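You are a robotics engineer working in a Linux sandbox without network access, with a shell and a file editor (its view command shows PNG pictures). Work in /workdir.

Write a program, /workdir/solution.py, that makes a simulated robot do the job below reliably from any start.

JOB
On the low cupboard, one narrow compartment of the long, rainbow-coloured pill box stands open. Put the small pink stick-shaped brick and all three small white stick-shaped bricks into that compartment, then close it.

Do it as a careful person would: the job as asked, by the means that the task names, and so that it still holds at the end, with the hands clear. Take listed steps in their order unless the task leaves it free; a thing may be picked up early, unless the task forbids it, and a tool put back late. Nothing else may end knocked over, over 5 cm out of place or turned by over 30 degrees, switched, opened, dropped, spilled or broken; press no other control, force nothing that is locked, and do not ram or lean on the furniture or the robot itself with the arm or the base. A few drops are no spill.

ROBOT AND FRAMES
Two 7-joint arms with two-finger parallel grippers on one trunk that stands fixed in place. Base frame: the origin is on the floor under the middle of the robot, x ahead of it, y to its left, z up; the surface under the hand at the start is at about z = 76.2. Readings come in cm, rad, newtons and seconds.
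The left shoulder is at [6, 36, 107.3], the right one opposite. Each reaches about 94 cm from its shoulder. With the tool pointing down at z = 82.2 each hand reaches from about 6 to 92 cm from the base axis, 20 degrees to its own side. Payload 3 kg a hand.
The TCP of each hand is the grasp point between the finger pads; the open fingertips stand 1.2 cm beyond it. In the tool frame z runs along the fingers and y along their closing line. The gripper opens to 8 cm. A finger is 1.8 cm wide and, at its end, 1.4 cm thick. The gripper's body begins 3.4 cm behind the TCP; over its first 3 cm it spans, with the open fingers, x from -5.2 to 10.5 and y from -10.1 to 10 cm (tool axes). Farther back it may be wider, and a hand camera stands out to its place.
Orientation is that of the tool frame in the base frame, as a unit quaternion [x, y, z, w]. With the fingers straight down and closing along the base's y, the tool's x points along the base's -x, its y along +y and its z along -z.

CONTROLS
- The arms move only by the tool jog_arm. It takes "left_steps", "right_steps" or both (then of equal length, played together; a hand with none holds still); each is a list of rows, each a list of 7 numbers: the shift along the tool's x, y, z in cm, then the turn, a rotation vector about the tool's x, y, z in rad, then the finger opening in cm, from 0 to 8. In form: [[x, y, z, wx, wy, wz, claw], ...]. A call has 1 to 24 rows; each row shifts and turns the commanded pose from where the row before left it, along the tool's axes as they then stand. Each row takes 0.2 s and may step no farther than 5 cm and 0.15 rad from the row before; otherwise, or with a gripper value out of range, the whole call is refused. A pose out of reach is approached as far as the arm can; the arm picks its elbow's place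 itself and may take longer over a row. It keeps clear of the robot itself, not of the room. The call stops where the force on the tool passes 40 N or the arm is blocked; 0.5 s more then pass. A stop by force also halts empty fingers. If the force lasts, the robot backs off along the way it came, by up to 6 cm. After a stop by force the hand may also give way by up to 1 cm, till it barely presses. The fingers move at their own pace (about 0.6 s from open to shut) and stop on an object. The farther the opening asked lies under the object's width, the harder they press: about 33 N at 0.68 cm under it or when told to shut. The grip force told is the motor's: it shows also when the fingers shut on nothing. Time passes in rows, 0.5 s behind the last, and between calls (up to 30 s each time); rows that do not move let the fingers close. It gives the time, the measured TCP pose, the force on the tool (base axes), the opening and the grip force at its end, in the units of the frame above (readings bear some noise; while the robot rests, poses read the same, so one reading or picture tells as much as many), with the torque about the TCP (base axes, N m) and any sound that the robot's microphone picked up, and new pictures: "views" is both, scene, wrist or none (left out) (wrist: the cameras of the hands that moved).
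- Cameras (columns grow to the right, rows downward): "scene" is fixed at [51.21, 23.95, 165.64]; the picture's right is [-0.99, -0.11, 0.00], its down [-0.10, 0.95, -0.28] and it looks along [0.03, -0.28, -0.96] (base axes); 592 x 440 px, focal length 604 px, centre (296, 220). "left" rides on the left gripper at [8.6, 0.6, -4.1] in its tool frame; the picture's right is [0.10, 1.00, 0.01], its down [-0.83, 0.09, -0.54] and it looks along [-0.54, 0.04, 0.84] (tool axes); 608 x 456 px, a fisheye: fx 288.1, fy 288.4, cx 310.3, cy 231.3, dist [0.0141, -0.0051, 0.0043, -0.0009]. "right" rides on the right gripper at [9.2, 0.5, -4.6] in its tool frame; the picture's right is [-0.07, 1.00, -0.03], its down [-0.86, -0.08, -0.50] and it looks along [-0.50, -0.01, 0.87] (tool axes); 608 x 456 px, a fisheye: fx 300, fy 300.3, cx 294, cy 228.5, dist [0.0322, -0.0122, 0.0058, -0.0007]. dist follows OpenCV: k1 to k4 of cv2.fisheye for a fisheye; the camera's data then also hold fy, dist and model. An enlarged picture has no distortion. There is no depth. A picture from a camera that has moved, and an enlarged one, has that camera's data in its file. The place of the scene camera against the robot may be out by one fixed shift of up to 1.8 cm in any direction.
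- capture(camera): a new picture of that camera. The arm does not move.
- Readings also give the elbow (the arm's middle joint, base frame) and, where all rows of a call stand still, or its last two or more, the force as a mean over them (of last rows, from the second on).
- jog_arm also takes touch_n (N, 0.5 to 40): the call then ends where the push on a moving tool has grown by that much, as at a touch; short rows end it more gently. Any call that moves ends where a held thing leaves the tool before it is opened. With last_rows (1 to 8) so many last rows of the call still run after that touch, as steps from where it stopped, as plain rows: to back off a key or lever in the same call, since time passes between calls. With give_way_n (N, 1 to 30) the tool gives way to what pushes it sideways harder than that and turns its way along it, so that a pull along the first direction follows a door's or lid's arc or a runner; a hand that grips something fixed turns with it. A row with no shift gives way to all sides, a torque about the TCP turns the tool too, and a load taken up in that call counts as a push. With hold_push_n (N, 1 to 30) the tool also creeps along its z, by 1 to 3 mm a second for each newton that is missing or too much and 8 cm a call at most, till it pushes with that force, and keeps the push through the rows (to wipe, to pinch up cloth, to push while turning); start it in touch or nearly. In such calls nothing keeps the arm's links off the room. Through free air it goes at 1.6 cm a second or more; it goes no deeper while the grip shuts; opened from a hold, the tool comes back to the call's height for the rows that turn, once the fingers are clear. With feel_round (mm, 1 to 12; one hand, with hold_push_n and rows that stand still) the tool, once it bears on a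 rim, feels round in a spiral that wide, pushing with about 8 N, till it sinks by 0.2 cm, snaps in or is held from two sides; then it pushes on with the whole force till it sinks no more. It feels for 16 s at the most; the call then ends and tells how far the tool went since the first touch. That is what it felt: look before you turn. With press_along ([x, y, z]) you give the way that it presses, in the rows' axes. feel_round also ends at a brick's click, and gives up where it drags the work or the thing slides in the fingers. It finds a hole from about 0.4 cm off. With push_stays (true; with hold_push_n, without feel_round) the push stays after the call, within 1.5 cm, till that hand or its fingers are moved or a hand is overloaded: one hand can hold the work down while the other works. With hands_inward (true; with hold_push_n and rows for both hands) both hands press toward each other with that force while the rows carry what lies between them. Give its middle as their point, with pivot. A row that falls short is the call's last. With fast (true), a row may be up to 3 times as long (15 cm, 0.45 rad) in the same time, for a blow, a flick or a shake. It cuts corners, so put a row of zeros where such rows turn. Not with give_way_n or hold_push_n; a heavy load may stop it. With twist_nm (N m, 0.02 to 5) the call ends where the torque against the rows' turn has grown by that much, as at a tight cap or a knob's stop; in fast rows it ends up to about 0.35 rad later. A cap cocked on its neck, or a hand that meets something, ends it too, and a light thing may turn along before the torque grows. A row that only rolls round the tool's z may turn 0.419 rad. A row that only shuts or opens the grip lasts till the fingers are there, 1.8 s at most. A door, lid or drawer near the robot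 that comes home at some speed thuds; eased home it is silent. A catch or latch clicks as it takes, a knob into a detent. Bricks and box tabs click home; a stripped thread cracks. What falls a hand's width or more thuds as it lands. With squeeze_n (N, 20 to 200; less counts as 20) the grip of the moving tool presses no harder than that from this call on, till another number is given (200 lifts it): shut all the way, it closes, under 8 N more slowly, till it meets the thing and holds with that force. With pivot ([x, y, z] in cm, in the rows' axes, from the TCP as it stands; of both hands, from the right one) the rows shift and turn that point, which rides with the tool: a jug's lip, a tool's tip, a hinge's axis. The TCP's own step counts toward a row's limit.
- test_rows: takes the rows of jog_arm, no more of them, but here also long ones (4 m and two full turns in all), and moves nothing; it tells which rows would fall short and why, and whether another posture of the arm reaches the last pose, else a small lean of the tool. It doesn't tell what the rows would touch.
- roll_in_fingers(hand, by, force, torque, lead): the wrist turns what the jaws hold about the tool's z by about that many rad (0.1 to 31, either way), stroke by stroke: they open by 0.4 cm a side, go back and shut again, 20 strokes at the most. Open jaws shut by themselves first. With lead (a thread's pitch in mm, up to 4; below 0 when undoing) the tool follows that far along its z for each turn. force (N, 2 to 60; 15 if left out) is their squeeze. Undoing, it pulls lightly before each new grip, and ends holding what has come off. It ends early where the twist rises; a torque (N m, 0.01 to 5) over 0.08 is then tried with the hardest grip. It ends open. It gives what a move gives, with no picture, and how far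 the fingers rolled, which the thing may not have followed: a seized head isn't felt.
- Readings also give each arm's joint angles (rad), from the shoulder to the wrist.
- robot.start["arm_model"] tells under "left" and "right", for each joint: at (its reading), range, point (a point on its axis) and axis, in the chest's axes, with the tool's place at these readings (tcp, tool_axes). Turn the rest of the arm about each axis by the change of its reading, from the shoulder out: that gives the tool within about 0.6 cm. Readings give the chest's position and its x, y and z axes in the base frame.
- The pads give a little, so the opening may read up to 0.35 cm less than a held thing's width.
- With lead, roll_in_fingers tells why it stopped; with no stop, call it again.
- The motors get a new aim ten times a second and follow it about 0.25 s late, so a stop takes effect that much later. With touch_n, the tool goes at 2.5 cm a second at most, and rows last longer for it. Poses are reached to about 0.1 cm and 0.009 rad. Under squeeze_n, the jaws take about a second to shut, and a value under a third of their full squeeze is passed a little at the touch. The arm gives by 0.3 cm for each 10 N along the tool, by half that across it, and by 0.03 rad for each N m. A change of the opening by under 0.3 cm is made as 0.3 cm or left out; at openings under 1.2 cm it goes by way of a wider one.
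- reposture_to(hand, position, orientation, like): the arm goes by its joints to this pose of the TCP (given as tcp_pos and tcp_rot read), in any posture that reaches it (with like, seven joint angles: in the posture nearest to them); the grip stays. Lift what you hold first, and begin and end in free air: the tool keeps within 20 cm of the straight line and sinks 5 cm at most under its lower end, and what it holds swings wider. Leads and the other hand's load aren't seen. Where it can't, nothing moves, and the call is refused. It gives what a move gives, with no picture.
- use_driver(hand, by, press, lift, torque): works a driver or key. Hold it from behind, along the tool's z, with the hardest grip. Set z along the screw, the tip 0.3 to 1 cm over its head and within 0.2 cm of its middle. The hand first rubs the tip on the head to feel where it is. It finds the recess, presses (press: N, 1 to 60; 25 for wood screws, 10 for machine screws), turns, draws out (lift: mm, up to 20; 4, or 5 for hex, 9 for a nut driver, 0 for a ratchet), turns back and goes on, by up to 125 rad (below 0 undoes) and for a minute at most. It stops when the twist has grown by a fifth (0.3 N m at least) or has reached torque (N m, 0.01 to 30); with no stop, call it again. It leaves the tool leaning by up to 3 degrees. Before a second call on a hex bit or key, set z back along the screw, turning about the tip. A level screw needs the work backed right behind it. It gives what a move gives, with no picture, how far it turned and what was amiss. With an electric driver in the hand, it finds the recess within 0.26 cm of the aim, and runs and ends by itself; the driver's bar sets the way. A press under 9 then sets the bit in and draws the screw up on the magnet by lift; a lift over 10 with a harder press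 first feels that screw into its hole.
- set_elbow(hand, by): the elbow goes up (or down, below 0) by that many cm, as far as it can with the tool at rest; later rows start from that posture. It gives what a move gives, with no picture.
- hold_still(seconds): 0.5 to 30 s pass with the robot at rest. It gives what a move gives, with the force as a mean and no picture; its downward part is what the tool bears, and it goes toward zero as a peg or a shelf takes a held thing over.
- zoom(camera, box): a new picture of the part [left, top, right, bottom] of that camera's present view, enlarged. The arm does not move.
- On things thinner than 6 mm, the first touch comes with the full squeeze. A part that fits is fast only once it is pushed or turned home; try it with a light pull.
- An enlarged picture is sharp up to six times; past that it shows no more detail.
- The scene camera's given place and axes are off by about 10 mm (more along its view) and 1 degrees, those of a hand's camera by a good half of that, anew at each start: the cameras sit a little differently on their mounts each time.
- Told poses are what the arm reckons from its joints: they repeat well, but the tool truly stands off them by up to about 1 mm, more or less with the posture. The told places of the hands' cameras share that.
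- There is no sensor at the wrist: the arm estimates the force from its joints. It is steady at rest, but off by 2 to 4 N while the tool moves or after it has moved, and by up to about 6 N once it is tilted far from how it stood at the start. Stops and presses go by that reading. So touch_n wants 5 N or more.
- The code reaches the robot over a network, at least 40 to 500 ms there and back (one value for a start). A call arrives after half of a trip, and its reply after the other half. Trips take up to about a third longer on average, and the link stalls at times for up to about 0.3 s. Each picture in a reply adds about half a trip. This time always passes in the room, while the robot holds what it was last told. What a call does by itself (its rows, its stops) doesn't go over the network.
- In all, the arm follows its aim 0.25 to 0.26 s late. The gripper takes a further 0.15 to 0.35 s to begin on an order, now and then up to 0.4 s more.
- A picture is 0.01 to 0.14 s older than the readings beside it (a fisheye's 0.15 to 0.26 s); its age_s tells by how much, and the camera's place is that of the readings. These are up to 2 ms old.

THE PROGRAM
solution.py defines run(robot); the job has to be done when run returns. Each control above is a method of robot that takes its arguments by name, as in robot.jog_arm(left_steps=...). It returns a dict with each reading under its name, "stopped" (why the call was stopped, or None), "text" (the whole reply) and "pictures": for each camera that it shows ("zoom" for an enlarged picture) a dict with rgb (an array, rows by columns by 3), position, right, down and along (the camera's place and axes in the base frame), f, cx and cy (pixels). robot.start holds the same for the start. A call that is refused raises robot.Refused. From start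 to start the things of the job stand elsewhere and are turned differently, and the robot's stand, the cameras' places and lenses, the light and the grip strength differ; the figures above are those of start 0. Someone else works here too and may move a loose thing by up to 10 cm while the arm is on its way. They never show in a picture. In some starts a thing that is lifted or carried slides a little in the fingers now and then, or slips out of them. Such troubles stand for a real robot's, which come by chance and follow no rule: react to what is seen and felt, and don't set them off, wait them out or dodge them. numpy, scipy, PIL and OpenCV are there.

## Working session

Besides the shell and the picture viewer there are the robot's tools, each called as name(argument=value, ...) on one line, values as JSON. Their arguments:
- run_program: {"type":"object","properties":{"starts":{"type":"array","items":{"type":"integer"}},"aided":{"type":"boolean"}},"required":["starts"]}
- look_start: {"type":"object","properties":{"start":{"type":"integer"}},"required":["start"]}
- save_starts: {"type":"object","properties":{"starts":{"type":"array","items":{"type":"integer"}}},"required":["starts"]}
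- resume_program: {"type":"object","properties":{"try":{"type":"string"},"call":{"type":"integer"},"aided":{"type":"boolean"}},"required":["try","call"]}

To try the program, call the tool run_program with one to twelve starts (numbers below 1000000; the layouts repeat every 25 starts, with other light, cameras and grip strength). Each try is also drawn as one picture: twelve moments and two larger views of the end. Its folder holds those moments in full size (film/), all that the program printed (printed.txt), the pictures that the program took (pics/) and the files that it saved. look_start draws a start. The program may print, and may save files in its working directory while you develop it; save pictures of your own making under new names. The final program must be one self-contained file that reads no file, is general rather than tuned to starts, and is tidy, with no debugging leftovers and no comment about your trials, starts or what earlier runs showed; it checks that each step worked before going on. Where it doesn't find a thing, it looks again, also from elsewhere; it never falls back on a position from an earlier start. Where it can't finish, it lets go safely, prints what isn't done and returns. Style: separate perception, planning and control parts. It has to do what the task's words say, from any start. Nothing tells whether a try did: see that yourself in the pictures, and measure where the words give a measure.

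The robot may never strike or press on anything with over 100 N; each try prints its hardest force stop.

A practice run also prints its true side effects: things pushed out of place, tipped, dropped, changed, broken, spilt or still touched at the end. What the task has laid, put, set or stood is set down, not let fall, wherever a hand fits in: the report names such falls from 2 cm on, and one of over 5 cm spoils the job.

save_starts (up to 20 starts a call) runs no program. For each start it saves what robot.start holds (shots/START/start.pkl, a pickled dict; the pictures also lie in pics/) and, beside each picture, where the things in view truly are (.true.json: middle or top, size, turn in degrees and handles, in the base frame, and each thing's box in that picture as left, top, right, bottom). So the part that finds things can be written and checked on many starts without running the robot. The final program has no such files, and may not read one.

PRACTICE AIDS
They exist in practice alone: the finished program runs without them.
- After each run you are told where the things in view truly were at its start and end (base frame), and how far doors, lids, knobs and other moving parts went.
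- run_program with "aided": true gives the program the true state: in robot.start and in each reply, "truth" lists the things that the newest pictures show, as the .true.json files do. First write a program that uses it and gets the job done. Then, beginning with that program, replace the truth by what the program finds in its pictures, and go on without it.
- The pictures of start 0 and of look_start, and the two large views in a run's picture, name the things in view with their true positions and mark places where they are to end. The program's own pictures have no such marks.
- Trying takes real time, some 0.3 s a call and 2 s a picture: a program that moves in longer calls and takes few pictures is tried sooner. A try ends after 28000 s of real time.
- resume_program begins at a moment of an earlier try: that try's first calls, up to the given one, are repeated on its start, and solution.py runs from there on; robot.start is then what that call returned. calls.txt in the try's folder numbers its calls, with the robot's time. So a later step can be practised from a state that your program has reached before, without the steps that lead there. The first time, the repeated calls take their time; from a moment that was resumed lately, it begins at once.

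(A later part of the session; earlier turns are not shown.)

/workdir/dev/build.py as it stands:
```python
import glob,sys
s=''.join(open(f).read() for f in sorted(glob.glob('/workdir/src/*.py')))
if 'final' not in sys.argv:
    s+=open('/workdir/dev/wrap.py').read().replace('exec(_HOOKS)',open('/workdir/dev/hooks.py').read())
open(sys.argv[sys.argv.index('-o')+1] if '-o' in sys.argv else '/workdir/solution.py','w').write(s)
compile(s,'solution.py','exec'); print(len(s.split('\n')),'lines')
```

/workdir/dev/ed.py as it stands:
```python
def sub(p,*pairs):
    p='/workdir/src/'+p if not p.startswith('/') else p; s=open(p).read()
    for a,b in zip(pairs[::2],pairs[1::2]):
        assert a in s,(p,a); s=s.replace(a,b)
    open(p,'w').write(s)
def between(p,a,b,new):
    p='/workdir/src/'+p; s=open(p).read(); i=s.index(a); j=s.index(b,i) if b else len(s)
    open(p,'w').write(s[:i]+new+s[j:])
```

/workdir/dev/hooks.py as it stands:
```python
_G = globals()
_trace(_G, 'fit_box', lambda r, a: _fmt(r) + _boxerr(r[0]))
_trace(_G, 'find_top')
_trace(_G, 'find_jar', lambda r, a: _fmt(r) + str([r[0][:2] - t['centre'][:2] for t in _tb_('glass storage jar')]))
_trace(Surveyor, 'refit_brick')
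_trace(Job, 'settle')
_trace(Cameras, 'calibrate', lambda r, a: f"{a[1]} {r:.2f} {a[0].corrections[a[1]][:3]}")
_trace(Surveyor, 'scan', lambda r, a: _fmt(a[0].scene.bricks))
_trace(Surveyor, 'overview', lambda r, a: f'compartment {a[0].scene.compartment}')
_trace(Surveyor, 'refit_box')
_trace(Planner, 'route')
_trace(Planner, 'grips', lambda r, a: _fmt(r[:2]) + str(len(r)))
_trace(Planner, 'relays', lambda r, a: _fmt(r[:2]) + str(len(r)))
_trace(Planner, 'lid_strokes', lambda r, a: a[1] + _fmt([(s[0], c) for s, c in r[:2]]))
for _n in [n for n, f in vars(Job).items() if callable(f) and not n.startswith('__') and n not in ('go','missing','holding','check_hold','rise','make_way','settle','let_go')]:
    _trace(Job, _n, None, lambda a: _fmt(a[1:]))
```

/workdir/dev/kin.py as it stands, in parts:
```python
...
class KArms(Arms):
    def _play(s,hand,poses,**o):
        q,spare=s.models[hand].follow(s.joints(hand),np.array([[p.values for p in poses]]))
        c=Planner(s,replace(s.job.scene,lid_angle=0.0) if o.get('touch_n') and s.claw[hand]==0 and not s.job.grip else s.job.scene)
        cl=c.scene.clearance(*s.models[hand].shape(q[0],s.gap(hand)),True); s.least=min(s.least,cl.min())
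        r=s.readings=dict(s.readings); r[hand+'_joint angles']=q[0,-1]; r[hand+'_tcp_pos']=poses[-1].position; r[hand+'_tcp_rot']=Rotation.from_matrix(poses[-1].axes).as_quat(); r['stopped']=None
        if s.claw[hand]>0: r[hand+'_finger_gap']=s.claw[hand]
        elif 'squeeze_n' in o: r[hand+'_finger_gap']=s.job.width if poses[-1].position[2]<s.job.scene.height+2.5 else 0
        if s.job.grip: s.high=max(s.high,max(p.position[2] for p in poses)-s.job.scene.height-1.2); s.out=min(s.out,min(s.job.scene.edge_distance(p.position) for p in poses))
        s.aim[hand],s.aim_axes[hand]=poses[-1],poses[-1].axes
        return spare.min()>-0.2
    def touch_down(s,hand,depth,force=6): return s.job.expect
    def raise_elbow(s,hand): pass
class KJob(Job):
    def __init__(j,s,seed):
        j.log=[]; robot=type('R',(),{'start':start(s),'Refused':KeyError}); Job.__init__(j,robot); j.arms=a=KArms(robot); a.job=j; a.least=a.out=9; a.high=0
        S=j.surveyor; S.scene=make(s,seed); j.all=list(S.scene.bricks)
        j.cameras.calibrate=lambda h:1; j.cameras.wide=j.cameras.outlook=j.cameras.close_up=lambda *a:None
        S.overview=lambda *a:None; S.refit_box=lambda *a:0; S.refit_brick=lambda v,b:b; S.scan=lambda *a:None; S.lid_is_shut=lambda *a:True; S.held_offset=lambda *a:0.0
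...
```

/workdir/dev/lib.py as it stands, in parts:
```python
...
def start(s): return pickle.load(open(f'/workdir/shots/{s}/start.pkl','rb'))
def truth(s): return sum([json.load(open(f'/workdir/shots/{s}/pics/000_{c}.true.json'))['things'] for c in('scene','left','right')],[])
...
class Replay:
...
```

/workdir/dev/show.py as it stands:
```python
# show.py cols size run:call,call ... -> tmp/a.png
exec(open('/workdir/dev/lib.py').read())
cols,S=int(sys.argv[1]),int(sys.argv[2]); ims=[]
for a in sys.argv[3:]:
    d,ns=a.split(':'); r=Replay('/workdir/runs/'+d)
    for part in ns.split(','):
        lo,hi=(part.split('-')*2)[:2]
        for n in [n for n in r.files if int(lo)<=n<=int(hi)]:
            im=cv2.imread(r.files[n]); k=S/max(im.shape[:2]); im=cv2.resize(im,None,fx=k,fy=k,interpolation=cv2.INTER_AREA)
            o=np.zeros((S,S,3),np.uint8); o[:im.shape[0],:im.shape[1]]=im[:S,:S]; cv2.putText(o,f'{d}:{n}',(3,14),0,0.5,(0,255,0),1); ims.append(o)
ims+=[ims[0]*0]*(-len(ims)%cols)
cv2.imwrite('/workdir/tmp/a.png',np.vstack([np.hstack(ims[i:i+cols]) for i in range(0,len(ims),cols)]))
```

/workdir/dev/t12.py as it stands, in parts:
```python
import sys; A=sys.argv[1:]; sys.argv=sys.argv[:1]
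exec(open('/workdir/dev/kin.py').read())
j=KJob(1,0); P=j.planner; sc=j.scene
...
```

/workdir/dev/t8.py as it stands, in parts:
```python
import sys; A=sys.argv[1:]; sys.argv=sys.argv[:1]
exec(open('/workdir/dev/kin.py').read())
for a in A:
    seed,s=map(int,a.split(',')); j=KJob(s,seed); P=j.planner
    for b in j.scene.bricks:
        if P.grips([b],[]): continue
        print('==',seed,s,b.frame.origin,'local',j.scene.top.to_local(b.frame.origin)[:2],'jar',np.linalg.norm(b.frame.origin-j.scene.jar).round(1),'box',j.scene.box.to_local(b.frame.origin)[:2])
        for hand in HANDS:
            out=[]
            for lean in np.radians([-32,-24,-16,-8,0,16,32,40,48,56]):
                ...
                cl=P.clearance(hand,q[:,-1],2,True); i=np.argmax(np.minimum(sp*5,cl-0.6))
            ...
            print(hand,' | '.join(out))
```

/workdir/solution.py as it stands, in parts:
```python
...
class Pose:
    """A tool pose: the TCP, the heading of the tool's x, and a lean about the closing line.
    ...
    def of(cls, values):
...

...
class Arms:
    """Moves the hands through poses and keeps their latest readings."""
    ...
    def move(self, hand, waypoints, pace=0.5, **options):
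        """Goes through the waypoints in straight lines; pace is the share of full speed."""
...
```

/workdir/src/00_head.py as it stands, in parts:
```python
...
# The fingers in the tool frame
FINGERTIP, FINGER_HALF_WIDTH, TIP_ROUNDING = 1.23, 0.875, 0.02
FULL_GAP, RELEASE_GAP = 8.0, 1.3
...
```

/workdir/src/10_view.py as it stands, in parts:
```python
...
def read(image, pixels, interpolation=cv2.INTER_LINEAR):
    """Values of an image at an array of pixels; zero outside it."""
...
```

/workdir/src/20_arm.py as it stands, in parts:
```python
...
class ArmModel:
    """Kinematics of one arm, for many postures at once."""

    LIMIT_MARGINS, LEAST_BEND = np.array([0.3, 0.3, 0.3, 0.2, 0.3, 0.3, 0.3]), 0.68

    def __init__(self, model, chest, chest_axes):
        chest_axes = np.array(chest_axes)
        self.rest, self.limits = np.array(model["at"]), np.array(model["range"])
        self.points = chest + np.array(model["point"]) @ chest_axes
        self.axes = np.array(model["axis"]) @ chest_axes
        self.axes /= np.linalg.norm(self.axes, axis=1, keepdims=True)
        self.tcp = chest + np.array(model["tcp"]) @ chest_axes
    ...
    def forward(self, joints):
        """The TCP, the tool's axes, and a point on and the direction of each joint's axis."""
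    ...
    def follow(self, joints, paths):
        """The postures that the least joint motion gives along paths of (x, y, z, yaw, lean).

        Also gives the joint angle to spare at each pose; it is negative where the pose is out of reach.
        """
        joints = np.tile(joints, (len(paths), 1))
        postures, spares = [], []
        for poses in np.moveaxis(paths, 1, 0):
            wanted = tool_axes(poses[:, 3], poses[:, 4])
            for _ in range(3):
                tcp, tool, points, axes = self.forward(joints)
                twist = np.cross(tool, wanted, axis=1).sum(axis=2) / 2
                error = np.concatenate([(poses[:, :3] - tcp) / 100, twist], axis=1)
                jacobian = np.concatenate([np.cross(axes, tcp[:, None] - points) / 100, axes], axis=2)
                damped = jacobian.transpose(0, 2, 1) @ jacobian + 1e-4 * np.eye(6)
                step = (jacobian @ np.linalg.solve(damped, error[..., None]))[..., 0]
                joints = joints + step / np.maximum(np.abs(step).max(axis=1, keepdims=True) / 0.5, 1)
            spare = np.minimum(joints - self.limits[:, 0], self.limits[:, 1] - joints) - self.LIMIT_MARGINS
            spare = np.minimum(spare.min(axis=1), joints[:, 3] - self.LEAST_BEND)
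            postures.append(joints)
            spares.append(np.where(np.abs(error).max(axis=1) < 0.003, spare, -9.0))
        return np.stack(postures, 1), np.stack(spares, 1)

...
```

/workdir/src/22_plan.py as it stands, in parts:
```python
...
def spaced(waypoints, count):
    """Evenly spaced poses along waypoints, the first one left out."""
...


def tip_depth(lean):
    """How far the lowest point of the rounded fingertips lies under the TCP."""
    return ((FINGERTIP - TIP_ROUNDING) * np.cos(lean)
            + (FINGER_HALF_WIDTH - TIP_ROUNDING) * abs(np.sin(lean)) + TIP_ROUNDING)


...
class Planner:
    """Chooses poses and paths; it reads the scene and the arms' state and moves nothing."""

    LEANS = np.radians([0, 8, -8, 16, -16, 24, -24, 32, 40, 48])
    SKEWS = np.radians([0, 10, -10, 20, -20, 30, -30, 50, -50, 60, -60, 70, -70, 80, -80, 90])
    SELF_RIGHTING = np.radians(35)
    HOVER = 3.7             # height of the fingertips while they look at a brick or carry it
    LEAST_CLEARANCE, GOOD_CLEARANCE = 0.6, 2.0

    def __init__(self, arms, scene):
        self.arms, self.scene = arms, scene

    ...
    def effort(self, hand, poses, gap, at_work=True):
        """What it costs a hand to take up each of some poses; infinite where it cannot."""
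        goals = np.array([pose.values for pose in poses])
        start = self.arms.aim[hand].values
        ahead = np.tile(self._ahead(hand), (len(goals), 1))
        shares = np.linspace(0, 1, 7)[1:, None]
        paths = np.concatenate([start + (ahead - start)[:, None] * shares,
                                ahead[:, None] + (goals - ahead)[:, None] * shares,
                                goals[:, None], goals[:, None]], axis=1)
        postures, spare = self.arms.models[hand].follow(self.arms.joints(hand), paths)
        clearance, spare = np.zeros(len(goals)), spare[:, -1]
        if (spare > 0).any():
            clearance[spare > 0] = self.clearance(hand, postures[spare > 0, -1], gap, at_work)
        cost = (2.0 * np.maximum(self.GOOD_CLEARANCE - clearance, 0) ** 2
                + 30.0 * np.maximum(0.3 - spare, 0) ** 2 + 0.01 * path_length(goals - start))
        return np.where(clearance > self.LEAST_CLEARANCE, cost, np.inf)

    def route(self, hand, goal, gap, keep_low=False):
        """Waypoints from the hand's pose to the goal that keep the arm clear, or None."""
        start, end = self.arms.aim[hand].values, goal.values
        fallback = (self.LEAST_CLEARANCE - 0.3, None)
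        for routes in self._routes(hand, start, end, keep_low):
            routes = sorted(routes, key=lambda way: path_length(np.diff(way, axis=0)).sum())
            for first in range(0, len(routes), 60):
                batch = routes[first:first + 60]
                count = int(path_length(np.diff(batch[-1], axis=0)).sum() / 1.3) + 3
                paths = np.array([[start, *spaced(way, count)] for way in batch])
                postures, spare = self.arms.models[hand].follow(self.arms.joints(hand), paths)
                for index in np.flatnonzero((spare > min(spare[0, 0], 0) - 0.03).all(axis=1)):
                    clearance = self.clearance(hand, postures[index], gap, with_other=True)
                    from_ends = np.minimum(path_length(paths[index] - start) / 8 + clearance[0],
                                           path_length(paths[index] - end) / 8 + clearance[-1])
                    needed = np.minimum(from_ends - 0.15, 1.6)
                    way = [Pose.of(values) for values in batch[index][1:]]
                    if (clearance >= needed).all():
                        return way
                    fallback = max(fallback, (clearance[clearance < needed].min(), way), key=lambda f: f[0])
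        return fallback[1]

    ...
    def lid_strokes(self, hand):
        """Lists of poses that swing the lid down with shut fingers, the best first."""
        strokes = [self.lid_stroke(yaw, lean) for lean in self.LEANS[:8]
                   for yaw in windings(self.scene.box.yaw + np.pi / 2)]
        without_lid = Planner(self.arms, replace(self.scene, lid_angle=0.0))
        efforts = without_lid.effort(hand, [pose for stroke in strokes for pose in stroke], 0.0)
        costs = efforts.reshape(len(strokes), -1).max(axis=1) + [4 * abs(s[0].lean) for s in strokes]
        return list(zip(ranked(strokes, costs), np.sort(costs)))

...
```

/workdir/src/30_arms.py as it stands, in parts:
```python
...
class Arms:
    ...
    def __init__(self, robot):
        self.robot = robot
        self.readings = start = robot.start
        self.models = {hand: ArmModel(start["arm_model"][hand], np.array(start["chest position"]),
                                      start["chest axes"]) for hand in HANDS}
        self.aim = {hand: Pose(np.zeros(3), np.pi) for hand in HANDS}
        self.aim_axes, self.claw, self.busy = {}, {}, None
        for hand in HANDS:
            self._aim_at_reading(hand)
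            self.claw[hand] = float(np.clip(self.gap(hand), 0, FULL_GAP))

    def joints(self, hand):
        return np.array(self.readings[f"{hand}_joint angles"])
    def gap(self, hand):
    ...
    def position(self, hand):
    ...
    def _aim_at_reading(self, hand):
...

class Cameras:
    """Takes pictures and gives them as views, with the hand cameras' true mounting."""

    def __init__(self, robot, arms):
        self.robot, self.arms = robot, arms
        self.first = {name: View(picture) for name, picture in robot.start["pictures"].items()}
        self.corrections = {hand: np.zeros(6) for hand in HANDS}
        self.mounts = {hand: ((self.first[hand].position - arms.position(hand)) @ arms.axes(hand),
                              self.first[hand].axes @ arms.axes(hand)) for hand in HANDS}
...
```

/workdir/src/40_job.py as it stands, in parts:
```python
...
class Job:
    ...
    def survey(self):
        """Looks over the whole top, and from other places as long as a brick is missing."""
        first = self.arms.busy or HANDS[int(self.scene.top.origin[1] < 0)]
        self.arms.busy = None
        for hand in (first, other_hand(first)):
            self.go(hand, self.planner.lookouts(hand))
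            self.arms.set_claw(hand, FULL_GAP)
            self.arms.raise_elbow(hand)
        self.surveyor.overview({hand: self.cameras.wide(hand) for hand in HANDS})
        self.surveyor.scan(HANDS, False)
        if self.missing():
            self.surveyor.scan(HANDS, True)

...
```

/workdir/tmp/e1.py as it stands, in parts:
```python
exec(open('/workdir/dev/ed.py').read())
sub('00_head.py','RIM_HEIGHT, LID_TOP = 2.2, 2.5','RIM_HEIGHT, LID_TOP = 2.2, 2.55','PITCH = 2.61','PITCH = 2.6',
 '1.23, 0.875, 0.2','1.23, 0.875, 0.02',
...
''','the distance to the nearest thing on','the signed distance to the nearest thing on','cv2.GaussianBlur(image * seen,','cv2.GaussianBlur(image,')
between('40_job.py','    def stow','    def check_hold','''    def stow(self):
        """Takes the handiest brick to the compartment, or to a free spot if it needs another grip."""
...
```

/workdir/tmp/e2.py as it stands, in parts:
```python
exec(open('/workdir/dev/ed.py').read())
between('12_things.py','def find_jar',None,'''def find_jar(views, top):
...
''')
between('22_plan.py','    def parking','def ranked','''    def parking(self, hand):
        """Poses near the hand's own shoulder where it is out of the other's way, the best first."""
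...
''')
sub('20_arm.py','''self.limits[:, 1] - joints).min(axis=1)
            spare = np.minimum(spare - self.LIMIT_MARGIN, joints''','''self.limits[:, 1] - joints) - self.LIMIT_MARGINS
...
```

```bash
cd /workdir; python - <<'E'
exec(open('/workdir/dev/lib.py').read())
for d in ('008_start14','008_start13','008_start5','007_start2'):
    r=Replay('/workdir/runs/'+d)
    print(d,[n for n,x in enumerate(r.rec) if isinstance(x[2],dict) and ('lick' in x[2].get('text','') or 'hud' in x[2].get('text',''))])
r=Replay('/workdir/runs/008_start14')
print(r.rec[133][2]['text'][:900]); print(list(r.rec[133][2]))
for n in (127,130,133,136):
    print(n,[t for t in r.rec[n][2].get('truth') or [] if 'box' in t['name']])
print([t for t in r.rec[103][2]['truth'] if 'four' in t['name']])
E
grep -h "settle" runs/008_start13/log.txt runs/008_start5/log.txt runs/007*/log.txt | tr '\n' ' '; python dev/show.py 2 700 008_start14:103 008_start14:127 008_start14:136 008_start5:126
```

```text
008_start14 []
008_start13 []
008_start5 []
007_start2 []
clock: 227.1
left_tcp_pos: [29.94, 57.97, 107.16]
left_tcp_rot: [-0.346, 0.938, -0.002, 0.0]
left_contact_force: [-0.9, 1.1, 2.9]
left_torque: [-0.09, -0.04, -0.03]
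left_finger_gap: 8.0
left_grip_force: 0.0
left_joint angles: [-0.222, -0.803, -0.471, 2.709, -0.354, 1.203, 0.278]
left_elbow: [-12.02, 35.8, 134.48]
right_tcp_pos: [73.86, -6.09, 79.34]
right_tcp_rot: [-0.169, 0.976, 0.023, 0.137]
right_contact_force: [-0.3, 0.8, 1.0]
right_torque: [0.02, -0.16, 0.17]
right_finger_gap: 0.0
right_grip_force: 5.1
right_joint angles: [0.382, 0.867, 0.037, 1.593, -0.115, 0.405, 0.157]
right_elbow: [33.2, -24.8, 121.39]
right joints allow a turn about the tool's z of: [2.443, -4.363]
chest position: [-0.01, 0.0, 107.3]
chest axes: [[1.0, 0.0, 0.0], [0.0, 1.0, 0.0], [0.0, 0.0, 1.0]]
stopped in row 15 (right hand): the force on the tool changed by as much as was asked; the commanded pose now lies o
['stopped', 'text', 'clock', 'left_tcp_pos', 'left_tcp_rot', 'left_contact_force', 'left_torque', 'left_finger_gap', 'left_grip_force', 'left_joint angles', 'left_elbow', 'right_tcp_pos', 'right_tcp_rot', 'right_contact_force', 'right_torque', 'right_finger_gap', 'right_grip_force', 'right_joint angles', 'right_elbow', "right joints allow a turn about the tool's z of", 'chest position', 'chest axes', 'stopped in row 15 (right hand)', 'truth', 'pictures']
127 [{'name': 'parts box', 'top': [74.9, -5.6, 75.5], 'size': [1.8, 3.2], 'yaw': -70.0}, {'name': 'pill box', 'centre': [74.9, -5.6, 76.4], 'size': [18.4, 4.2, 2.2], 'yaw': -70.0, 'tilt': 0, 'foot_top_z': [75.3, 77.5]}]
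130 [{'name': 'parts box', 'top': [74.9, -5.7, 75.5], 'size': [1.8, 3.2], 'yaw': -70.0}, {'name': 'pill box', 'centre': [74.9, -5.7, 76.4], 'size': [18.4, 4.2, 2.2], 'yaw': -70.0, 'tilt': 0, 'foot_top_z': [75.3, 77.5]}]
133 [{'name': 'parts box', 'top': [74.9, -5.7, 75.5], 'size': [1.8, 3.2], 'yaw': -70.0}, {'name': 'pill box', 'centre': [74.9, -5.7, 76.4], 'size': [18.4, 4.2, 2.2], 'yaw': -70.0, 'tilt': 0, 'foot_top_z': [75.3, 77.5]}]
136 [{'name': 'parts box', 'top': [74.9, -5.6, 75.5], 'size': [1.8, 3.2], 'yaw': -70.0}, {'name': 'pill box', 'centre': [74.9, -5.6, 76.4], 'size': [18.4, 4.2, 2.2], 'yaw': -70.0, 'tilt': 0, 'foot_top_z': [75.3, 77.5]}]
[{'name': 'four-stud brick', 'centre': [75.4, -6.4, 76.0], 'size': [2.8, 0.7, 0.6], 'yaw': -160.0, 'tilt': 0, 'foot_top_z': [75.7, 76.3]}, {'name': 'four-stud brick', 'centre': [74.7, -5.1, 76.0], 'size': [2.8, 0.7, 0.6], 'yaw': -161.0, 'tilt': 0, 'foot_top_z': [75.7, 76.3]}, {'name': 'four-stud brick', 'centre': [73.4, -6.8, 79.2], 'size': [2.8, 0.7, 0.6], 'yaw': 20.0, 'tilt': 0, 'foot_top_z': [78.9, 79.5]}, {'name': 'four-stud brick', 'centre': [75.0, -5.8, 76.4], 'size': [2.8, 0.7, 0.6], 'yaw': -160.0, 'tilt': 43, 'foot_top_z': [76.0, 76.9]}, {'name': 'four-stud brick', 'centre': [85.4, 0.0, 76.0], 'size': [2.8, 0.7, 0.6], 'yaw': 132.0, 'tilt': 0, 'foot_top_z': [75.7, 76.3]}]
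[27]    settle 0.23 (0.0s) [34]    settle -0.00 (0.0s) [43]    settle -0.04 (0.0s) [51]    settle 0.07 (0.0s) [60]    settle -0.03 (0.0s) [67]    settle 0.07 (0.0s) [76]    settle 0.05 (0.0s) [83]    settle 0.05 (0.0s) [113]   settle 0.01 (0.0s) [26]    settle 0.31 (0.0s) [34]    settle 0.06 (0.0s) [63]    settle 0.01 (0.0s) [71]    settle 0.07 (0.0s) [80]    settle -0.01 (0.0s) [87]    settle 0.07 (0.0s) [96]    settle 0.01 (0.0s) [103]    settle 0.02 (0.0s) [132]   settle 0.06 (0.0s) [27]    settle 0.13 (0.0s) [34]    settle 0.01 (0.0s) [43]    settle -0.04 (0.0s) [50]    settle 0.06 (0.0s) [59]    settle 0.01 (0.0s) [66]    settle 0.05 (0.0s) [76]    settle 0.02 (0.0s) [84]    settle 0.06 (0.0s) [113]   settle 0.03 (0.0s) [26]    settle 0.28 (0.0s) [34]    settle 0.04 (0.0s) [43]    settle 0.01 (0.0s) [51]    settle 0.03 (0.0s) [63]    settle -0.03 (0.0s) [72]    settle 0.07 (0.0s) [81]    settle 0.01 (0.0s) [89]    settle 0.06 (0.0s) [120]   settle 0.08 (0.0s) 
```

View /workdir/tmp/a.png

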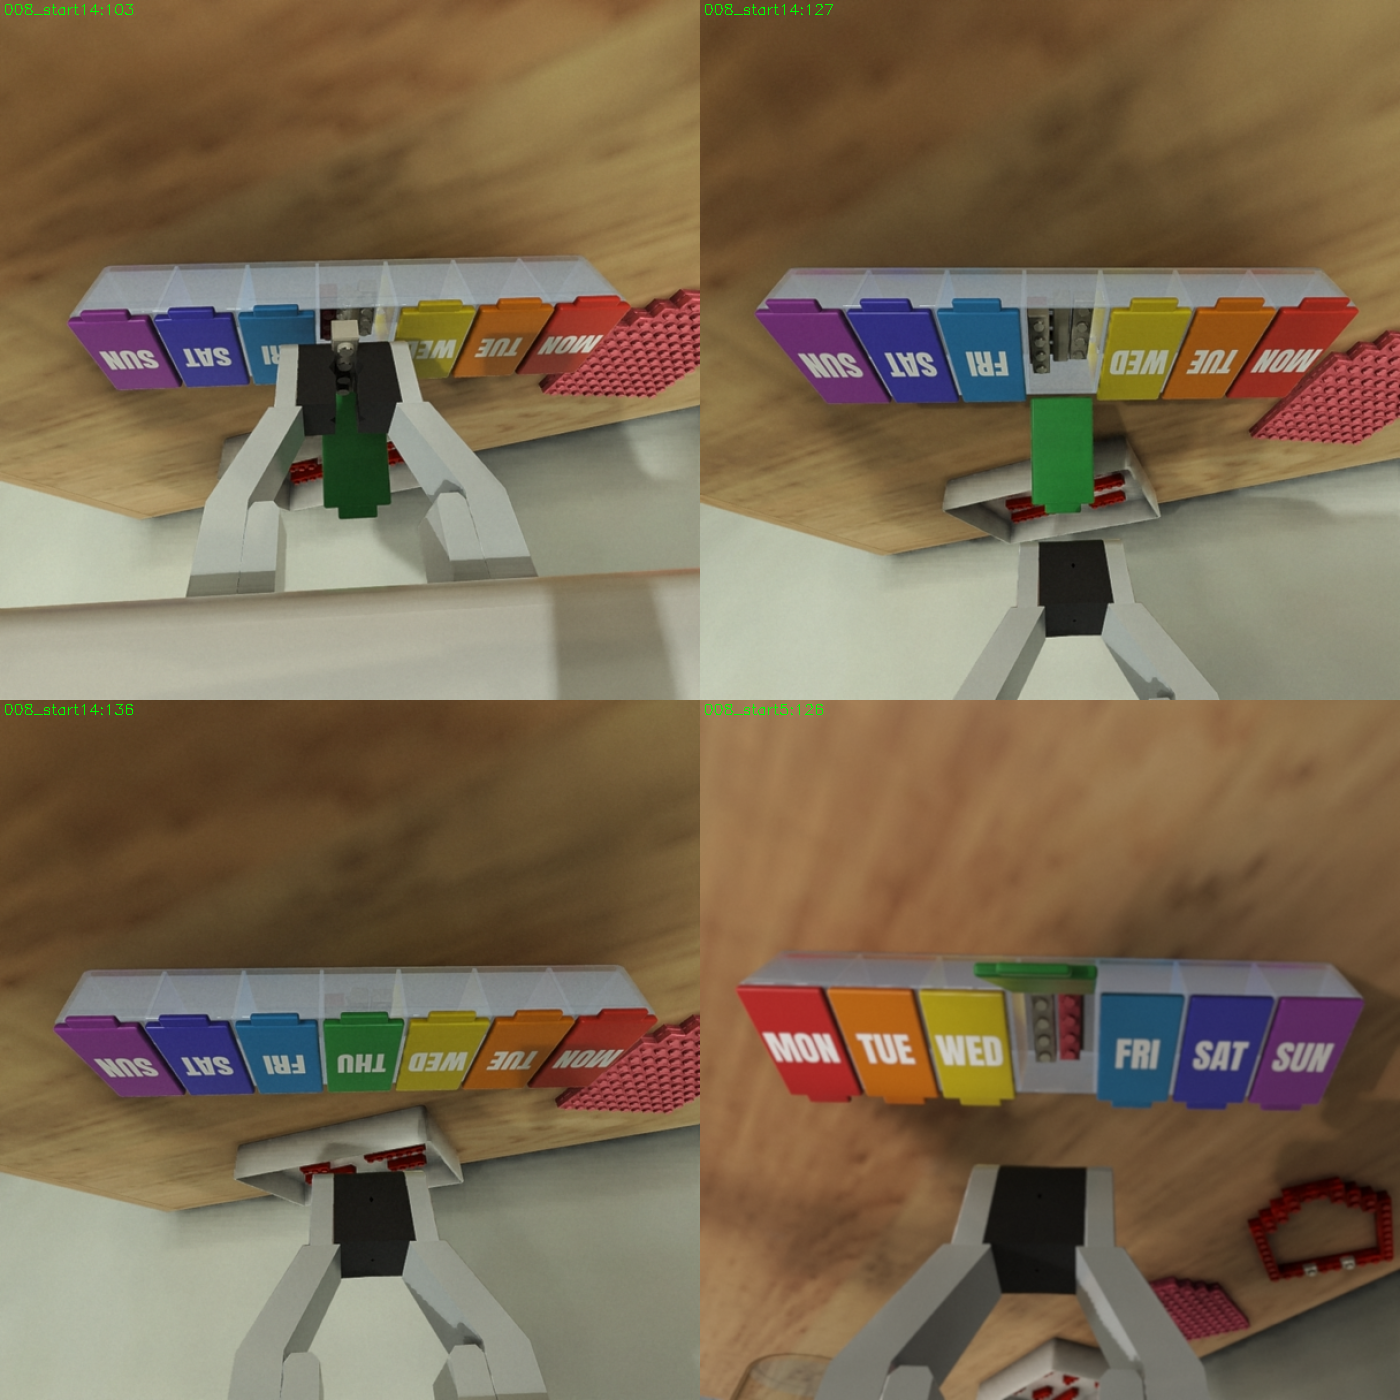

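```bash
cd /workdir; python - <<'E'
exec(open('dev/ed.py').read())
sub('20_arm.py','LIMIT_MARGINS, LEAST_BEND = np.array([0.3, 0.3, 0.3, 0.2, 0.3, 0.3, 0.3]), 0.68','LIMIT_MARGIN, LEAST_BEND = 0.14, 0.57',
 'self.LIMIT_MARGINS','self.LIMIT_MARGIN',
 '''            spare = np.minimum(spare.min(axis=1), joints[:, 3] - self.LEAST_BEND)
''','''            from_shoulder_lock = np.hypot(joints[:, 1], np.cos(joints[:, 2])) - 2 * self.LIMIT_MARGIN
            spare = np.min([spare.min(axis=1), joints[:, 3] - self.LEAST_BEND, from_shoulder_lock], axis=0)
''')
sub('22_plan.py','LEANS = np.radians([0, 8, -8, 16, -16, 24, -24, 32, 40, 48])','LEANS = np.radians([0, 7, -7, 14, -14, 21, -21, 28, -28, 35, 42, 49])',
 '30.0 * np.maximum(0.3 - spare, 0) ** 2','25.0 * np.maximum(0.45 - spare, 0) ** 2',
 'for index in np.flatnonzero((spare > min(spare[0, 0], 0) - 0.03).all(axis=1)):',
 '''enough = np.minimum(spare[:, 0], np.clip(spare[:, -1], 0, 0.1)) - 0.03
                for index in np.flatnonzero(spare.min(axis=1) > enough):''',
 'for lean in self.LEANS[:8]','for lean in self.LEANS[:-2]',
 '''    """How far the lowest point of the rounded fingertips lies under the TCP."""
    return ((FINGERTIP - TIP_ROUNDING) * np.cos(lean)
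            + (FINGER_HALF_WIDTH - TIP_ROUNDING) * abs(np.sin(lean)) + TIP_ROUNDING)''',
 '''    """How far the lowest edge of the fingertips lies under the TCP."""
    return FINGERTIP * np.cos(lean) + FINGER_HALF_WIDTH * abs(np.sin(lean))''')
sub('00_head.py','FINGERTIP, FINGER_HALF_WIDTH, TIP_ROUNDING = 1.23, 0.875, 0.02','FINGERTIP, FINGER_HALF_WIDTH = 1.23, 0.875')
between('30_arms.py','    def raise_elbow','class Cameras','''    def unwind(self, hand):
        """High in the air, brings an arm whose posture has wandered back to the one it began in."""
        model, aim = self.models[hand], self.aim[hand]
        postures, spare = model.follow(model.rest, spaced([self.first_aim[hand].values, aim.values], 15)[None])
        if spare[0, -1] > 0 and np.abs(postures[0, -1] - self.joints(hand)).max() > 0.3:
            with contextlib.suppress(self.robot.Refused):
                self.readings = self.robot.reposture_to(
                    hand=hand, position=aim.position.tolist(), like=postures[0, -1].tolist(),
                    orientation=Rotation.from_matrix(aim.axes).as_quat().tolist())
                self._aim_at_reading(hand)


''')
sub('30_arms.py','''            self.claw[hand] = float(np.clip(self.gap(hand), 0, FULL_GAP))
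''','''            self.claw[hand] = float(np.clip(self.gap(hand), 0, FULL_GAP))
        self.first_aim = dict(self.aim)
''')
sub('40_job.py','self.arms.raise_elbow(hand)','self.arms.unwind(hand)')
sub('/workdir/dev/kin.py','    def raise_elbow(s,hand): pass\n','',"robot=type('R',(),{'start':start(s),'Refused':KeyError})","robot=type('R',(),{'start':start(s),'Refused':KeyError,'reposture_to':lambda hand,like,**k:(j.log.append('U%.1f'%np.abs(like-j.arms.joints(hand)).max()),dict(j.arms.readings,**{hand+'_joint angles':like}))[1]})",'return spare.min()>-0.2','return spare.min()>-0.12')
E
export OMP_NUM_THREADS=1; (python dev/kin.py 0 2 > tmp/k0.txt & python dev/kin.py 2 4 > tmp/k1.txt; wait); cat tmp/k0.txt; grep -v "s *$" tmp/k1.txt
```

```text
0 0 OK  r0/0 r0/0 l0/0 l-21/-20 U0.8 cl0.4 hi4 ed4 6s  
0 1 OK  l0/0 l0/0 r0/0 l28/-80R l0/0 U0.5 U0.7 cl0.4 hi4 ed8 8s  
0 2 OK  l0/0 l0/0 l0/10 r-14/0 U2.3 U1.1 cl0.4 hi4 ed3 5s  
0 5 OK  r0/0 r0/0 r0/0 r0/0 cl0.4 hi4 ed2 3s  
0 7 OK  r0/0 r0/10 r0/0 r0/-30 U0.3 cl0.4 hi4 ed9 5s  
0 8 OK  l0/0 l0/0 l0/0 l-21/0 U0.6 cl0.4 hi4 ed4 4s  
0 9 OK  l0/0 l0/0 l0/30 r-28/-30 U1.2 U0.8 cl0.4 hi21 ed3 9s  
0 11 OK  r0/0 r0/0 r0/0 r-21/-20 U0.4 cl0.4 hi4 ed6 3s  
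0 13 OK  r0/10 r0/0 r0/0 U0.4 r0/0 U0.4 cl0.4 hi4 ed7 5s 2  the right hand stopped short: out of reach. 
0 14 OK  r0/0 r0/0 r0/0 r0/0 cl0.5 hi4 ed9 3s  
0 17 OK  r-7/0 r7/0 r-14/0 r35/0 U1.3 cl0.5 hi4 ed9 11s  
0 19 OK  r0/0 r0/0 r0/0 r0/0 cl0.4 hi4 ed5 4s  
1 0 BAD r0/0 r0/0 r0/-20 cl1.4 hi4 ed8 9s 7  no hand can get at a brick. 
1 1 BAD l0/0 l0/0 r-21/-30 U0.6 U1.1 cl1.5 hi4 ed9 9s 7  no hand can get at a brick. 
1 2 OK  r0/0 r0/0 r0/0 l0/30 U1.1 cl0.4 hi4 ed4 4s  
1 5 OK  r0/0 r0/0 r0/30 r-7/20 cl0.4 hi4 ed5 4s  
1 7 OK  r0/0 r0/0 r0/0 r0/-30 cl0.4 hi4 ed9 4s  
1 8 OK  l0/0 l0/0 l0/0 l0/-30 U0.4 cl0.4 hi4 ed7 4s  
1 9 OK  l0/0 l0/0 l0/0 l-14/0 cl0.4 hi4 ed9 4s  
1 11 OK  r0/0 r0/-30 r-21/0 r-7/-30 cl0.4 hi4 ed4 6s  
1 13 OK  r0/0 r0/30 r0/0 r0/0 U0.7 cl0.4 hi4 ed8 5s  
1 14 OK  r0/0 r0/0 r0/0 r0/0 cl0.5 hi4 ed8 4s  
1 17 OK  r14/0 r-14/0 r-14/0 l-21/10 U1.1 U0.7 cl0.5 hi4 ed5 17s  
1 19 OK  r0/0 r0/0 r0/0 r-7/0 U0.5 cl0.4 hi4 ed5 4s  
3 17 BAD r0/0 r0/0 cl1.5 hi4 ed9 41s 13  the right hand stopped short: out of reach.  there is no clear path for the right hand. ir/src/40_job.py", line 65, in make_way     self.go(other, self.planner.parking(other))     ~~~~~~~^^^^^^^^^^^^^^^^^^^^^^^^^^^^^^^^^^^^   File "/workdir/src/40_job.py", line 59, in go     raise Setback(f"there is no clear path for the {hand} hand") Setback: there is no clear path for the right hand 
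```

```bash
cd /workdir; export OMP_NUM_THREADS=1; python dev/t9.py 0,13 3,17 2>&1 | cut -c1-420; python dev/t8.py 1,0 1,1 | cut -c1-400
```

```text
== 0,13
SHORT ['aim', 'aim', 'hover', 'move'] right [ 46.42 -49.19  81.7    3.1    0.  ] -> [ 38.1  -23.61  81.7    3.28   0.  ] row 13 14 [ 0. -9.] [-0.73  0.22  0.36  2.63 -0.25  0.31 -0.1 ] [-0.52  0.09  0.81  2.88 -0.3   0.21  0.45]
== 3,17
NOROUTE right [ 48.77 -37.31  80.18   5.9    0.  ] [ 41.88 -22.78  80.18   1.53   0.  ] spare 0.33 6 -9.0 [-1.35 -0.1   1.35  2.63  0.2   0.54 -2.93] cl 60 2.1
NOROUTE right [ 49.18 -36.3   80.18   5.9    0.  ] [ 41.88 -22.78  80.18   1.53   0.  ] spare 0.34 6 -0.12 [-1.42 -0.09  1.44  2.62  0.18  0.54 -2.89] cl 60 2.1
SHORT ['aim', 'aim', 'hover', 'move'] right [ 49.18 -36.3   80.18   5.9    0.  ] -> [ 41.88 -22.78  80.18   4.5    0.  ] row 17 19 [ 0.09 -9.    0.19] [-0.9   0.4   0.75  2.56 -0.76  0.39 -2.21] [-0.8   0.2   1.03  2.75 -0.55  0.33 -0.61]
== 1 0 [75.6  12.8  75.96] local [17.39 -1.1 ] jar 38.5 box [ 3.29 17.87]
left -32:y160 sp0.38 q4=1.73 cl0.2 | -24:y170 sp0.62 q4=1.68 cl0.3 | -16:y190 sp0.69 q4=1.57 cl-0.0 | -8:y190 sp0.65 q4=1.47 cl-0.8 | 0:y190 sp0.60 q4=1.34 cl-1.5 | 16:y320 sp-0.57 q4=1.59 cl-3.4 | 32:y330 sp-0.23 q4=1.69 cl-1.9 | 40:y-30 sp0.23 q4=1.41 cl-0.6 | 48:y330 sp0.32 q4=1.50 cl0.3 | 56:y330 sp-0.00 q4=1.55 cl-0.3
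right -32:y170 sp0.22 q4=0.79 cl0.2 | -24:y170 sp-0.11 q4=0.46 cl0.2 | -16:y200 sp-0.06 q4=0.51 cl0.1 | 16:y410 sp-0.05 q4=0.52 cl-3.4 | 32:y400 sp0.25 q4=1.01 cl-2.0 | 40:y400 sp0.25 q4=1.06 cl-0.7 | 48:y340 sp0.16 q4=0.73 cl-0.5 | 56:y340 sp0.19 q4=0.76 cl-0.6
== 1 1 [91.19  1.91 75.28] local [  6.31 -22.38] jar 24.9 box [-19.87  -8.52]
left 
right 
```

```bash
cd /workdir; export OMP_NUM_THREADS=1; python - <<'E'
import sys; sys.argv=sys.argv[:1]
exec(open('/workdir/dev/kin.py').read())
j=KJob(1,0); m=j.arms.models['right']
for q in ([-0.52,0.09,0.81,2.88,-0.3,0.21,0.45],[-0.73,0.22,0.36,2.63,-0.25,0.31,-0.1],[-0.8,0.2,1.03,2.75,-0.55,0.33,-0.61],[-1.35,-0.1,1.35,2.63,0.2,0.54,-2.93],[0.1,1.46,0.62,0.78,-0.77,0.57,-3.05],[0.24,1.5,0.47,0.57,-0.72,0.75,-2.68],[0,0,0,2.8,0,0.3,0],[0,0,0.4,2.8,0,0.3,0],[0,0.5,0,2,0,0.6,0],[0,-0.2,0,2.5,0,.85,0]):
    tcp,_,p,a=m.forward(np.array([q])); J=np.concatenate([np.cross(a,tcp[:,None]-p)/100,a],axis=2)[0]; print(q,np.linalg.svd(J)[1][-1].round(3))
E
```

```text
[-0.52, 0.09, 0.81, 2.88, -0.3, 0.21, 0.45] 0.031
[-0.73, 0.22, 0.36, 2.63, -0.25, 0.31, -0.1] 0.121
[-0.8, 0.2, 1.03, 2.75, -0.55, 0.33, -0.61] 0.045
[-1.35, -0.1, 1.35, 2.63, 0.2, 0.54, -2.93] 0.033
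[0.1, 1.46, 0.62, 0.78, -0.77, 0.57, -3.05] 0.049
[0.24, 1.5, 0.47, 0.57, -0.72, 0.75, -2.68] 0.018
[0, 0, 0, 2.8, 0, 0.3, 0] 0.19
[0, 0, 0.4, 2.8, 0, 0.3, 0] 0.1
[0, 0.5, 0, 2, 0, 0.6, 0] 0.193
[0, -0.2, 0, 2.5, 0, 0.85, 0] 0.226
```

```bash
cd /workdir; python dev/build.py final; cat >> solution.py <<'E'

def run(robot):
    np.set_printoptions(precision=2, suppress=True)
    a=Arms(robot); h='right'; m=a.models[h]
    def mv(*v):
        goal=Pose.of(v); q,sp=m.follow(a.joints(h),spaced([a.aim[h].values,goal.values],40)[None]); t=a.readings['clock']
        try: a.move(h,[goal],pace=0.7)
        except Setback as e: print(e)
        print(v,a.joints(h),'pred',q[0,-1],sp.min().round(2),round(a.readings['clock']-t,1))
    def loop():
        mv(35,-20,110,3.14,0); mv(35,-20,110,5.6,0); mv(50,-55,110,5.6,0); mv(50,-55,110,1.6,0); mv(35,-20,110,1.9,0); mv(35,-20,110,3.14,0)
    loop(); mv(60,-36,110,5.3,0)
    r=robot.set_elbow(hand=h,by=20); print('elbow',r[h+'_joint angles'],r[h+'_tcp_pos'],r['clock']-a.readings['clock'],r['text'][-250:]); a.readings=r
    mv(60,-36,110,3.14,0); print(a.position(h))
    loop(); mv(50,-36,110,3.14,0); t=a.readings['clock']
    a.unwind(h); print('unwound',a.joints(h),a.position(h),a.readings['clock']-t,a.readings['text'][-200:])
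    mv(50,-36,110,3.14,0); print(a.position(h))
E
```

```text
1600 lines
```

run_program(starts=[1], aided=true)

```text
start 1: the program ran to its end; ended at 77 s after 22 calls; force stops 0; side effects: none; picture: runs/010_start1/film.png
truly, at the start (base frame, cm): four-stud brick middle [53.4, 14.0, 75.8], turned 152.0 degrees; parts box top [69.9, 6.7, 75.6], turned 143.0 degrees; four-stud brick middle [85.3, 3.0, 75.8], turned 77.0 degrees; four-stud brick middle [77.9, -7.0, 75.8], turned -138.0 degrees; four-stud brick middle [61.7, 4.0, 75.8], turned 142.0 degrees; flip middle [67.9, 4.0, 79.6], turned to 125.0 degrees (shut 0.0, open 125.0); wide brick middle [57.7, 33.2, 76.2], turned 155.0 degrees; three-stud brick middle [59.3, 35.2, 76.2], turned 128.0 degrees; square brick middle [54.6, 35.5, 76.2], turned 132.0 degrees; square brick middle [56.2, 37.2, 76.2], turned 130.0 degrees; wide brick middle [60.7, 37.0, 76.2], turned 148.0 degrees; sorting tray middle [56.2, 37.4, 76.6], turned 142.0 degrees; square brick middle [57.7, 39.3, 76.2], turned 129.0 degrees; wide brick middle [51.5, 37.7, 76.2], turned 134.0 degrees; wide brick middle [53.3, 39.8, 76.2], turned 146.0 degrees; four-stud brick middle [54.8, 41.8, 76.2], turned 141.0 degrees
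truly, at the end (base frame, cm): four-stud brick middle [53.4, 14.0, 75.8], turned 152.0 degrees; parts box top [69.9, 6.7, 75.6], turned 143.0 degrees; four-stud brick middle [85.3, 3.0, 75.8], turned 77.0 degrees; four-stud brick middle [77.9, -7.0, 75.8], turned -138.0 degrees; four-stud brick middle [61.7, 4.0, 75.8], turned 142.0 degrees; flip middle [67.9, 4.0, 79.6], turned to 125.0 degrees (shut 0.0, open 125.0); wide brick middle [57.7, 33.2, 76.2], turned 155.0 degrees; three-stud brick middle [59.3, 35.2, 76.2], turned 128.0 degrees; square brick middle [54.6, 35.5, 76.2], turned 132.0 degrees; square brick middle [56.2, 37.2, 76.2], turned 130.0 degrees; wide brick middle [60.7, 37.0, 76.2], turned 148.0 degrees; sorting tray middle [56.2, 37.4, 76.6], turned 142.0 degrees; square brick middle [57.7, 39.3, 76.2], turned 129.0 degrees; wide brick middle [51.5, 37.7, 76.2], turned 134.0 degrees; wide brick middle [53.3, 39.8, 76.2], turned 146.0 degrees; four-stud brick middle [54.8, 41.8, 76.2], turned 141.0 degrees
truly, parts that move: flip turns from 0 (shut) to 125 (open) degrees: 125 at the start, 125 to 125 on the way, 125 at the end
88 -0.76 -0.33  2.64 -0.23  1.24 -1.74] 0.25 6.6
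(50, -55, 110, 5.6, 0) [ 0.8  -0.52 -1.06  2.22 -0.47  1.23 -2.49] pred [ 0.8  -0.51 -1.06  2.22 -0.47  1.22 -2.49] 0.25 3.5
(50, -55, 110, 1.6, 0) [ 0.15 -0.26 -0.52  2.24 -0.14  1.14  1.25] pred [ 0.15 -0.26 -0.52  2.24 -0.14  1.13  1.25] 0.42 9.6
(35, -20, 110, 1.9, 0) [ 0.45 -0.72  0.05  2.65  0.03  1.21  1.72] pred [ 0.47 -0.72  0.03  2.65  0.02  1.21  1.72] 0.21 3.5
(35, -20, 110, 3.14, 0) [ 0.74 -0.73 -0.21  2.64 -0.14  1.23  0.64] pred [ 0.74 -0.73 -0.2   2.65 -0.14  1.22  0.64] 0.25 3.3
(60, -36, 110, 5.3, 0) [ 1.39 -0.2  -1.32  2.04 -0.21  1.16 -2.  ] pred [ 1.36 -0.18 -1.3   2.04 -0.19  1.16 -2.02] 0.04 5.5
elbow [0.777, -0.059, -0.761, 2.042, -0.047, 1.143, -2.124] [60.01, -36.01, 110.06] 1.6999999999999957 59, -0.761, 2.042, -0.047, 1.143, -2.124]
right_elbow: [12.9, -37.19, 139.19]
right hand out of reach, approached as far as the arm can: row 1
chest position: [-0.0, -0.03, 107.3]
chest axes: [[1.0, 0.0, 0.0], [0.0, 1.0, 0.0001], [0.0, -0.0001, 1.0]]
(60, -36, 110, 3.14, 0) [ 0.65 -0.05 -0.64  2.04 -0.04  1.14  0.03] pred [ 0.71 -0.06 -0.69  2.04 -0.04  1.14  0.03] 0.45 5.3
[ 60.03 -36.01 110.05]
(35, -20, 110, 3.14, 0) [ 0.76 -0.74 -0.21  2.65 -0.16  1.22  0.65] pred [ 0.73 -0.73 -0.2   2.65 -0.14  1.22  0.63] 0.25 2.9
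(35, -20, 110, 5.6, 0) [ 1.34 -0.94 -0.67  2.62 -0.54  1.38 -1.45] pred [ 1.33 -0.93 -0.67  2.61 -0.53  1.37 -1.45] 0.25 6.7
(50, -55, 110, 5.6, 0) [ 1.17 -1.04 -1.18  2.17 -0.92  1.56 -2.16] pred [ 1.16 -1.03 -1.18  2.17 -0.91  1.56 -2.16] 0.28 3.5
(50, -55, 110, 1.6, 0) [ 0.52 -0.35 -0.85  2.24 -0.29  1.16  1.36] pred [ 0.54 -0.36 -0.86  2.24 -0.3   1.16  1.37] 0.42 9.6
(35, -20, 110, 1.9, 0) [ 0.75 -0.73 -0.21  2.64 -0.15  1.22  1.89] pred [ 0.74 -0.73 -0.2   2.65 -0.14  1.22  1.88] 0.06 3.5
(35, -20, 110, 3.14, 0) [ 1.04 -0.8  -0.45  2.63 -0.33  1.27  0.81] pred [ 1.04 -0.8  -0.45  2.63 -0.34  1.27  0.82] 0.08 3.4
(50, -36, 110, 3.14, 0) [ 1.01 -0.57 -0.88  2.34 -0.46  1.23  0.38] pred [ 1.   -0.57 -0.88  2.34 -0.46  1.22  0.38] 0.27 2.3
unwound [ 0.08 -0.35 -0.07  2.36 -0.03  1.13  0.02] [ 50.03 -35.98 110.  ] 2.4000000000000057 angles: [0.077, -0.346, -0.07, 2.361, -0.026, 1.127, 0.024]
right_elbow: [3.1, -36.8, 139.8]
chest position: [-0.0, -0.01, 107.3]
chest axes: [[1.0, 0.0, 0.0], [0.0, 1.0, -0.0001], [0.0, 0.0001, 1.0]]
(50, -36, 110, 3.14, 0) [ 0.08 -0.35 -0.07  2.36 -0.03  1.13  0.03] pred [ 0.08 -0.35 -0.07  2.36 -0.03  1.13  0.02] 0.53 0.9
[ 50.02 -36.01 110.  ]
```

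```bash
cd /workdir; python - <<'E'
exec(open('dev/lib.py').read())
for s in range(20):
    T=truth(s); print(s,{tuple(t['size']) for t in T if t['name']=='pill box'},{(tuple(t['size']),t['tilt']) for t in T if t['name']=='four-stud brick'},{tuple(t['size']) for t in T if 'jar' in t['name']}, {round(np.linalg.norm(np.array(t['top'][:2])-u['centre'][:2]),1) for t in T for u in T if t['name']=='parts box' and u['name']=='pill box'})
print({(t['name'],tuple(t.get('size',()))) for t in truth(3)+truth(7)})
E
```

```text
0 set() {((2.8, 0.7, 0.6), 0)} {(10.0, 10.0, 16.4)} set()
1 set() {((2.8, 0.7, 0.6), 0)} set() set()
2 set() {((2.8, 0.7, 0.6), 0)} {(10.0, 10.0, 16.4)} set()
3 {(18.4, 4.2, 2.2)} {((2.8, 0.7, 0.6), 0)} {(10.0, 10.0, 16.4)} {np.float64(0.0)}
4 set() {((2.8, 0.7, 0.6), 0)} {(10.0, 10.0, 16.4)} set()
5 set() {((2.8, 0.7, 0.6), 0)} set() set()
6 set() {((2.8, 0.7, 0.6), 0)} {(10.0, 10.0, 16.4)} set()
7 set() {((2.8, 0.7, 0.6), 0)} set() set()
8 set() {((2.8, 0.7, 0.6), 0)} {(10.0, 10.0, 16.4)} set()
9 set() {((2.8, 0.7, 0.6), 0)} {(10.0, 10.0, 16.4)} set()
10 set() {((2.8, 0.7, 0.6), 0)} set() set()
11 set() {((2.8, 0.7, 0.6), 0)} set() set()
12 {(18.4, 4.2, 2.2)} {((2.8, 0.7, 0.6), 0)} {(10.0, 10.0, 16.4)} {np.float64(0.0)}
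13 {(18.4, 4.2, 2.2)} {((2.8, 0.7, 0.6), 0)} set() {np.float64(0.0)}
14 set() {((2.8, 0.7, 0.6), 0)} set() set()
15 set() {((2.8, 0.7, 0.6), 0)} set() set()
16 set() {((2.8, 0.7, 0.6), 0)} set() set()
17 set() {((2.8, 0.7, 0.6), 0)} {(10.0, 10.0, 16.4)} set()
18 set() {((2.8, 0.7, 0.6), 0)} set() set()
19 set() {((2.8, 0.7, 0.6), 0)} set() set()
{('square brick', (1.4, 1.4, 0.6)), ('pill box', (18.4, 4.2, 2.2)), ('closed brick ring', (7.0, 8.4, 0.6)), ('sorting tray', (13.0, 9.0, 2.2)), ('flip', ()), ('four-stud brick', (2.8, 0.7, 0.6)), ('wide brick', (2.8, 1.4, 0.6)), ('glass storage jar', (10.0, 10.0, 16.4)), ('three-stud brick', (2.1, 0.7, 0.6)), ('kitchen scale', (17.0, 22.0, 1.8)), ('parts box', (1.8, 3.2)), ('lid', (10.0, 10.0, 2.5)), ('kitchen scale tare button', ())}
```

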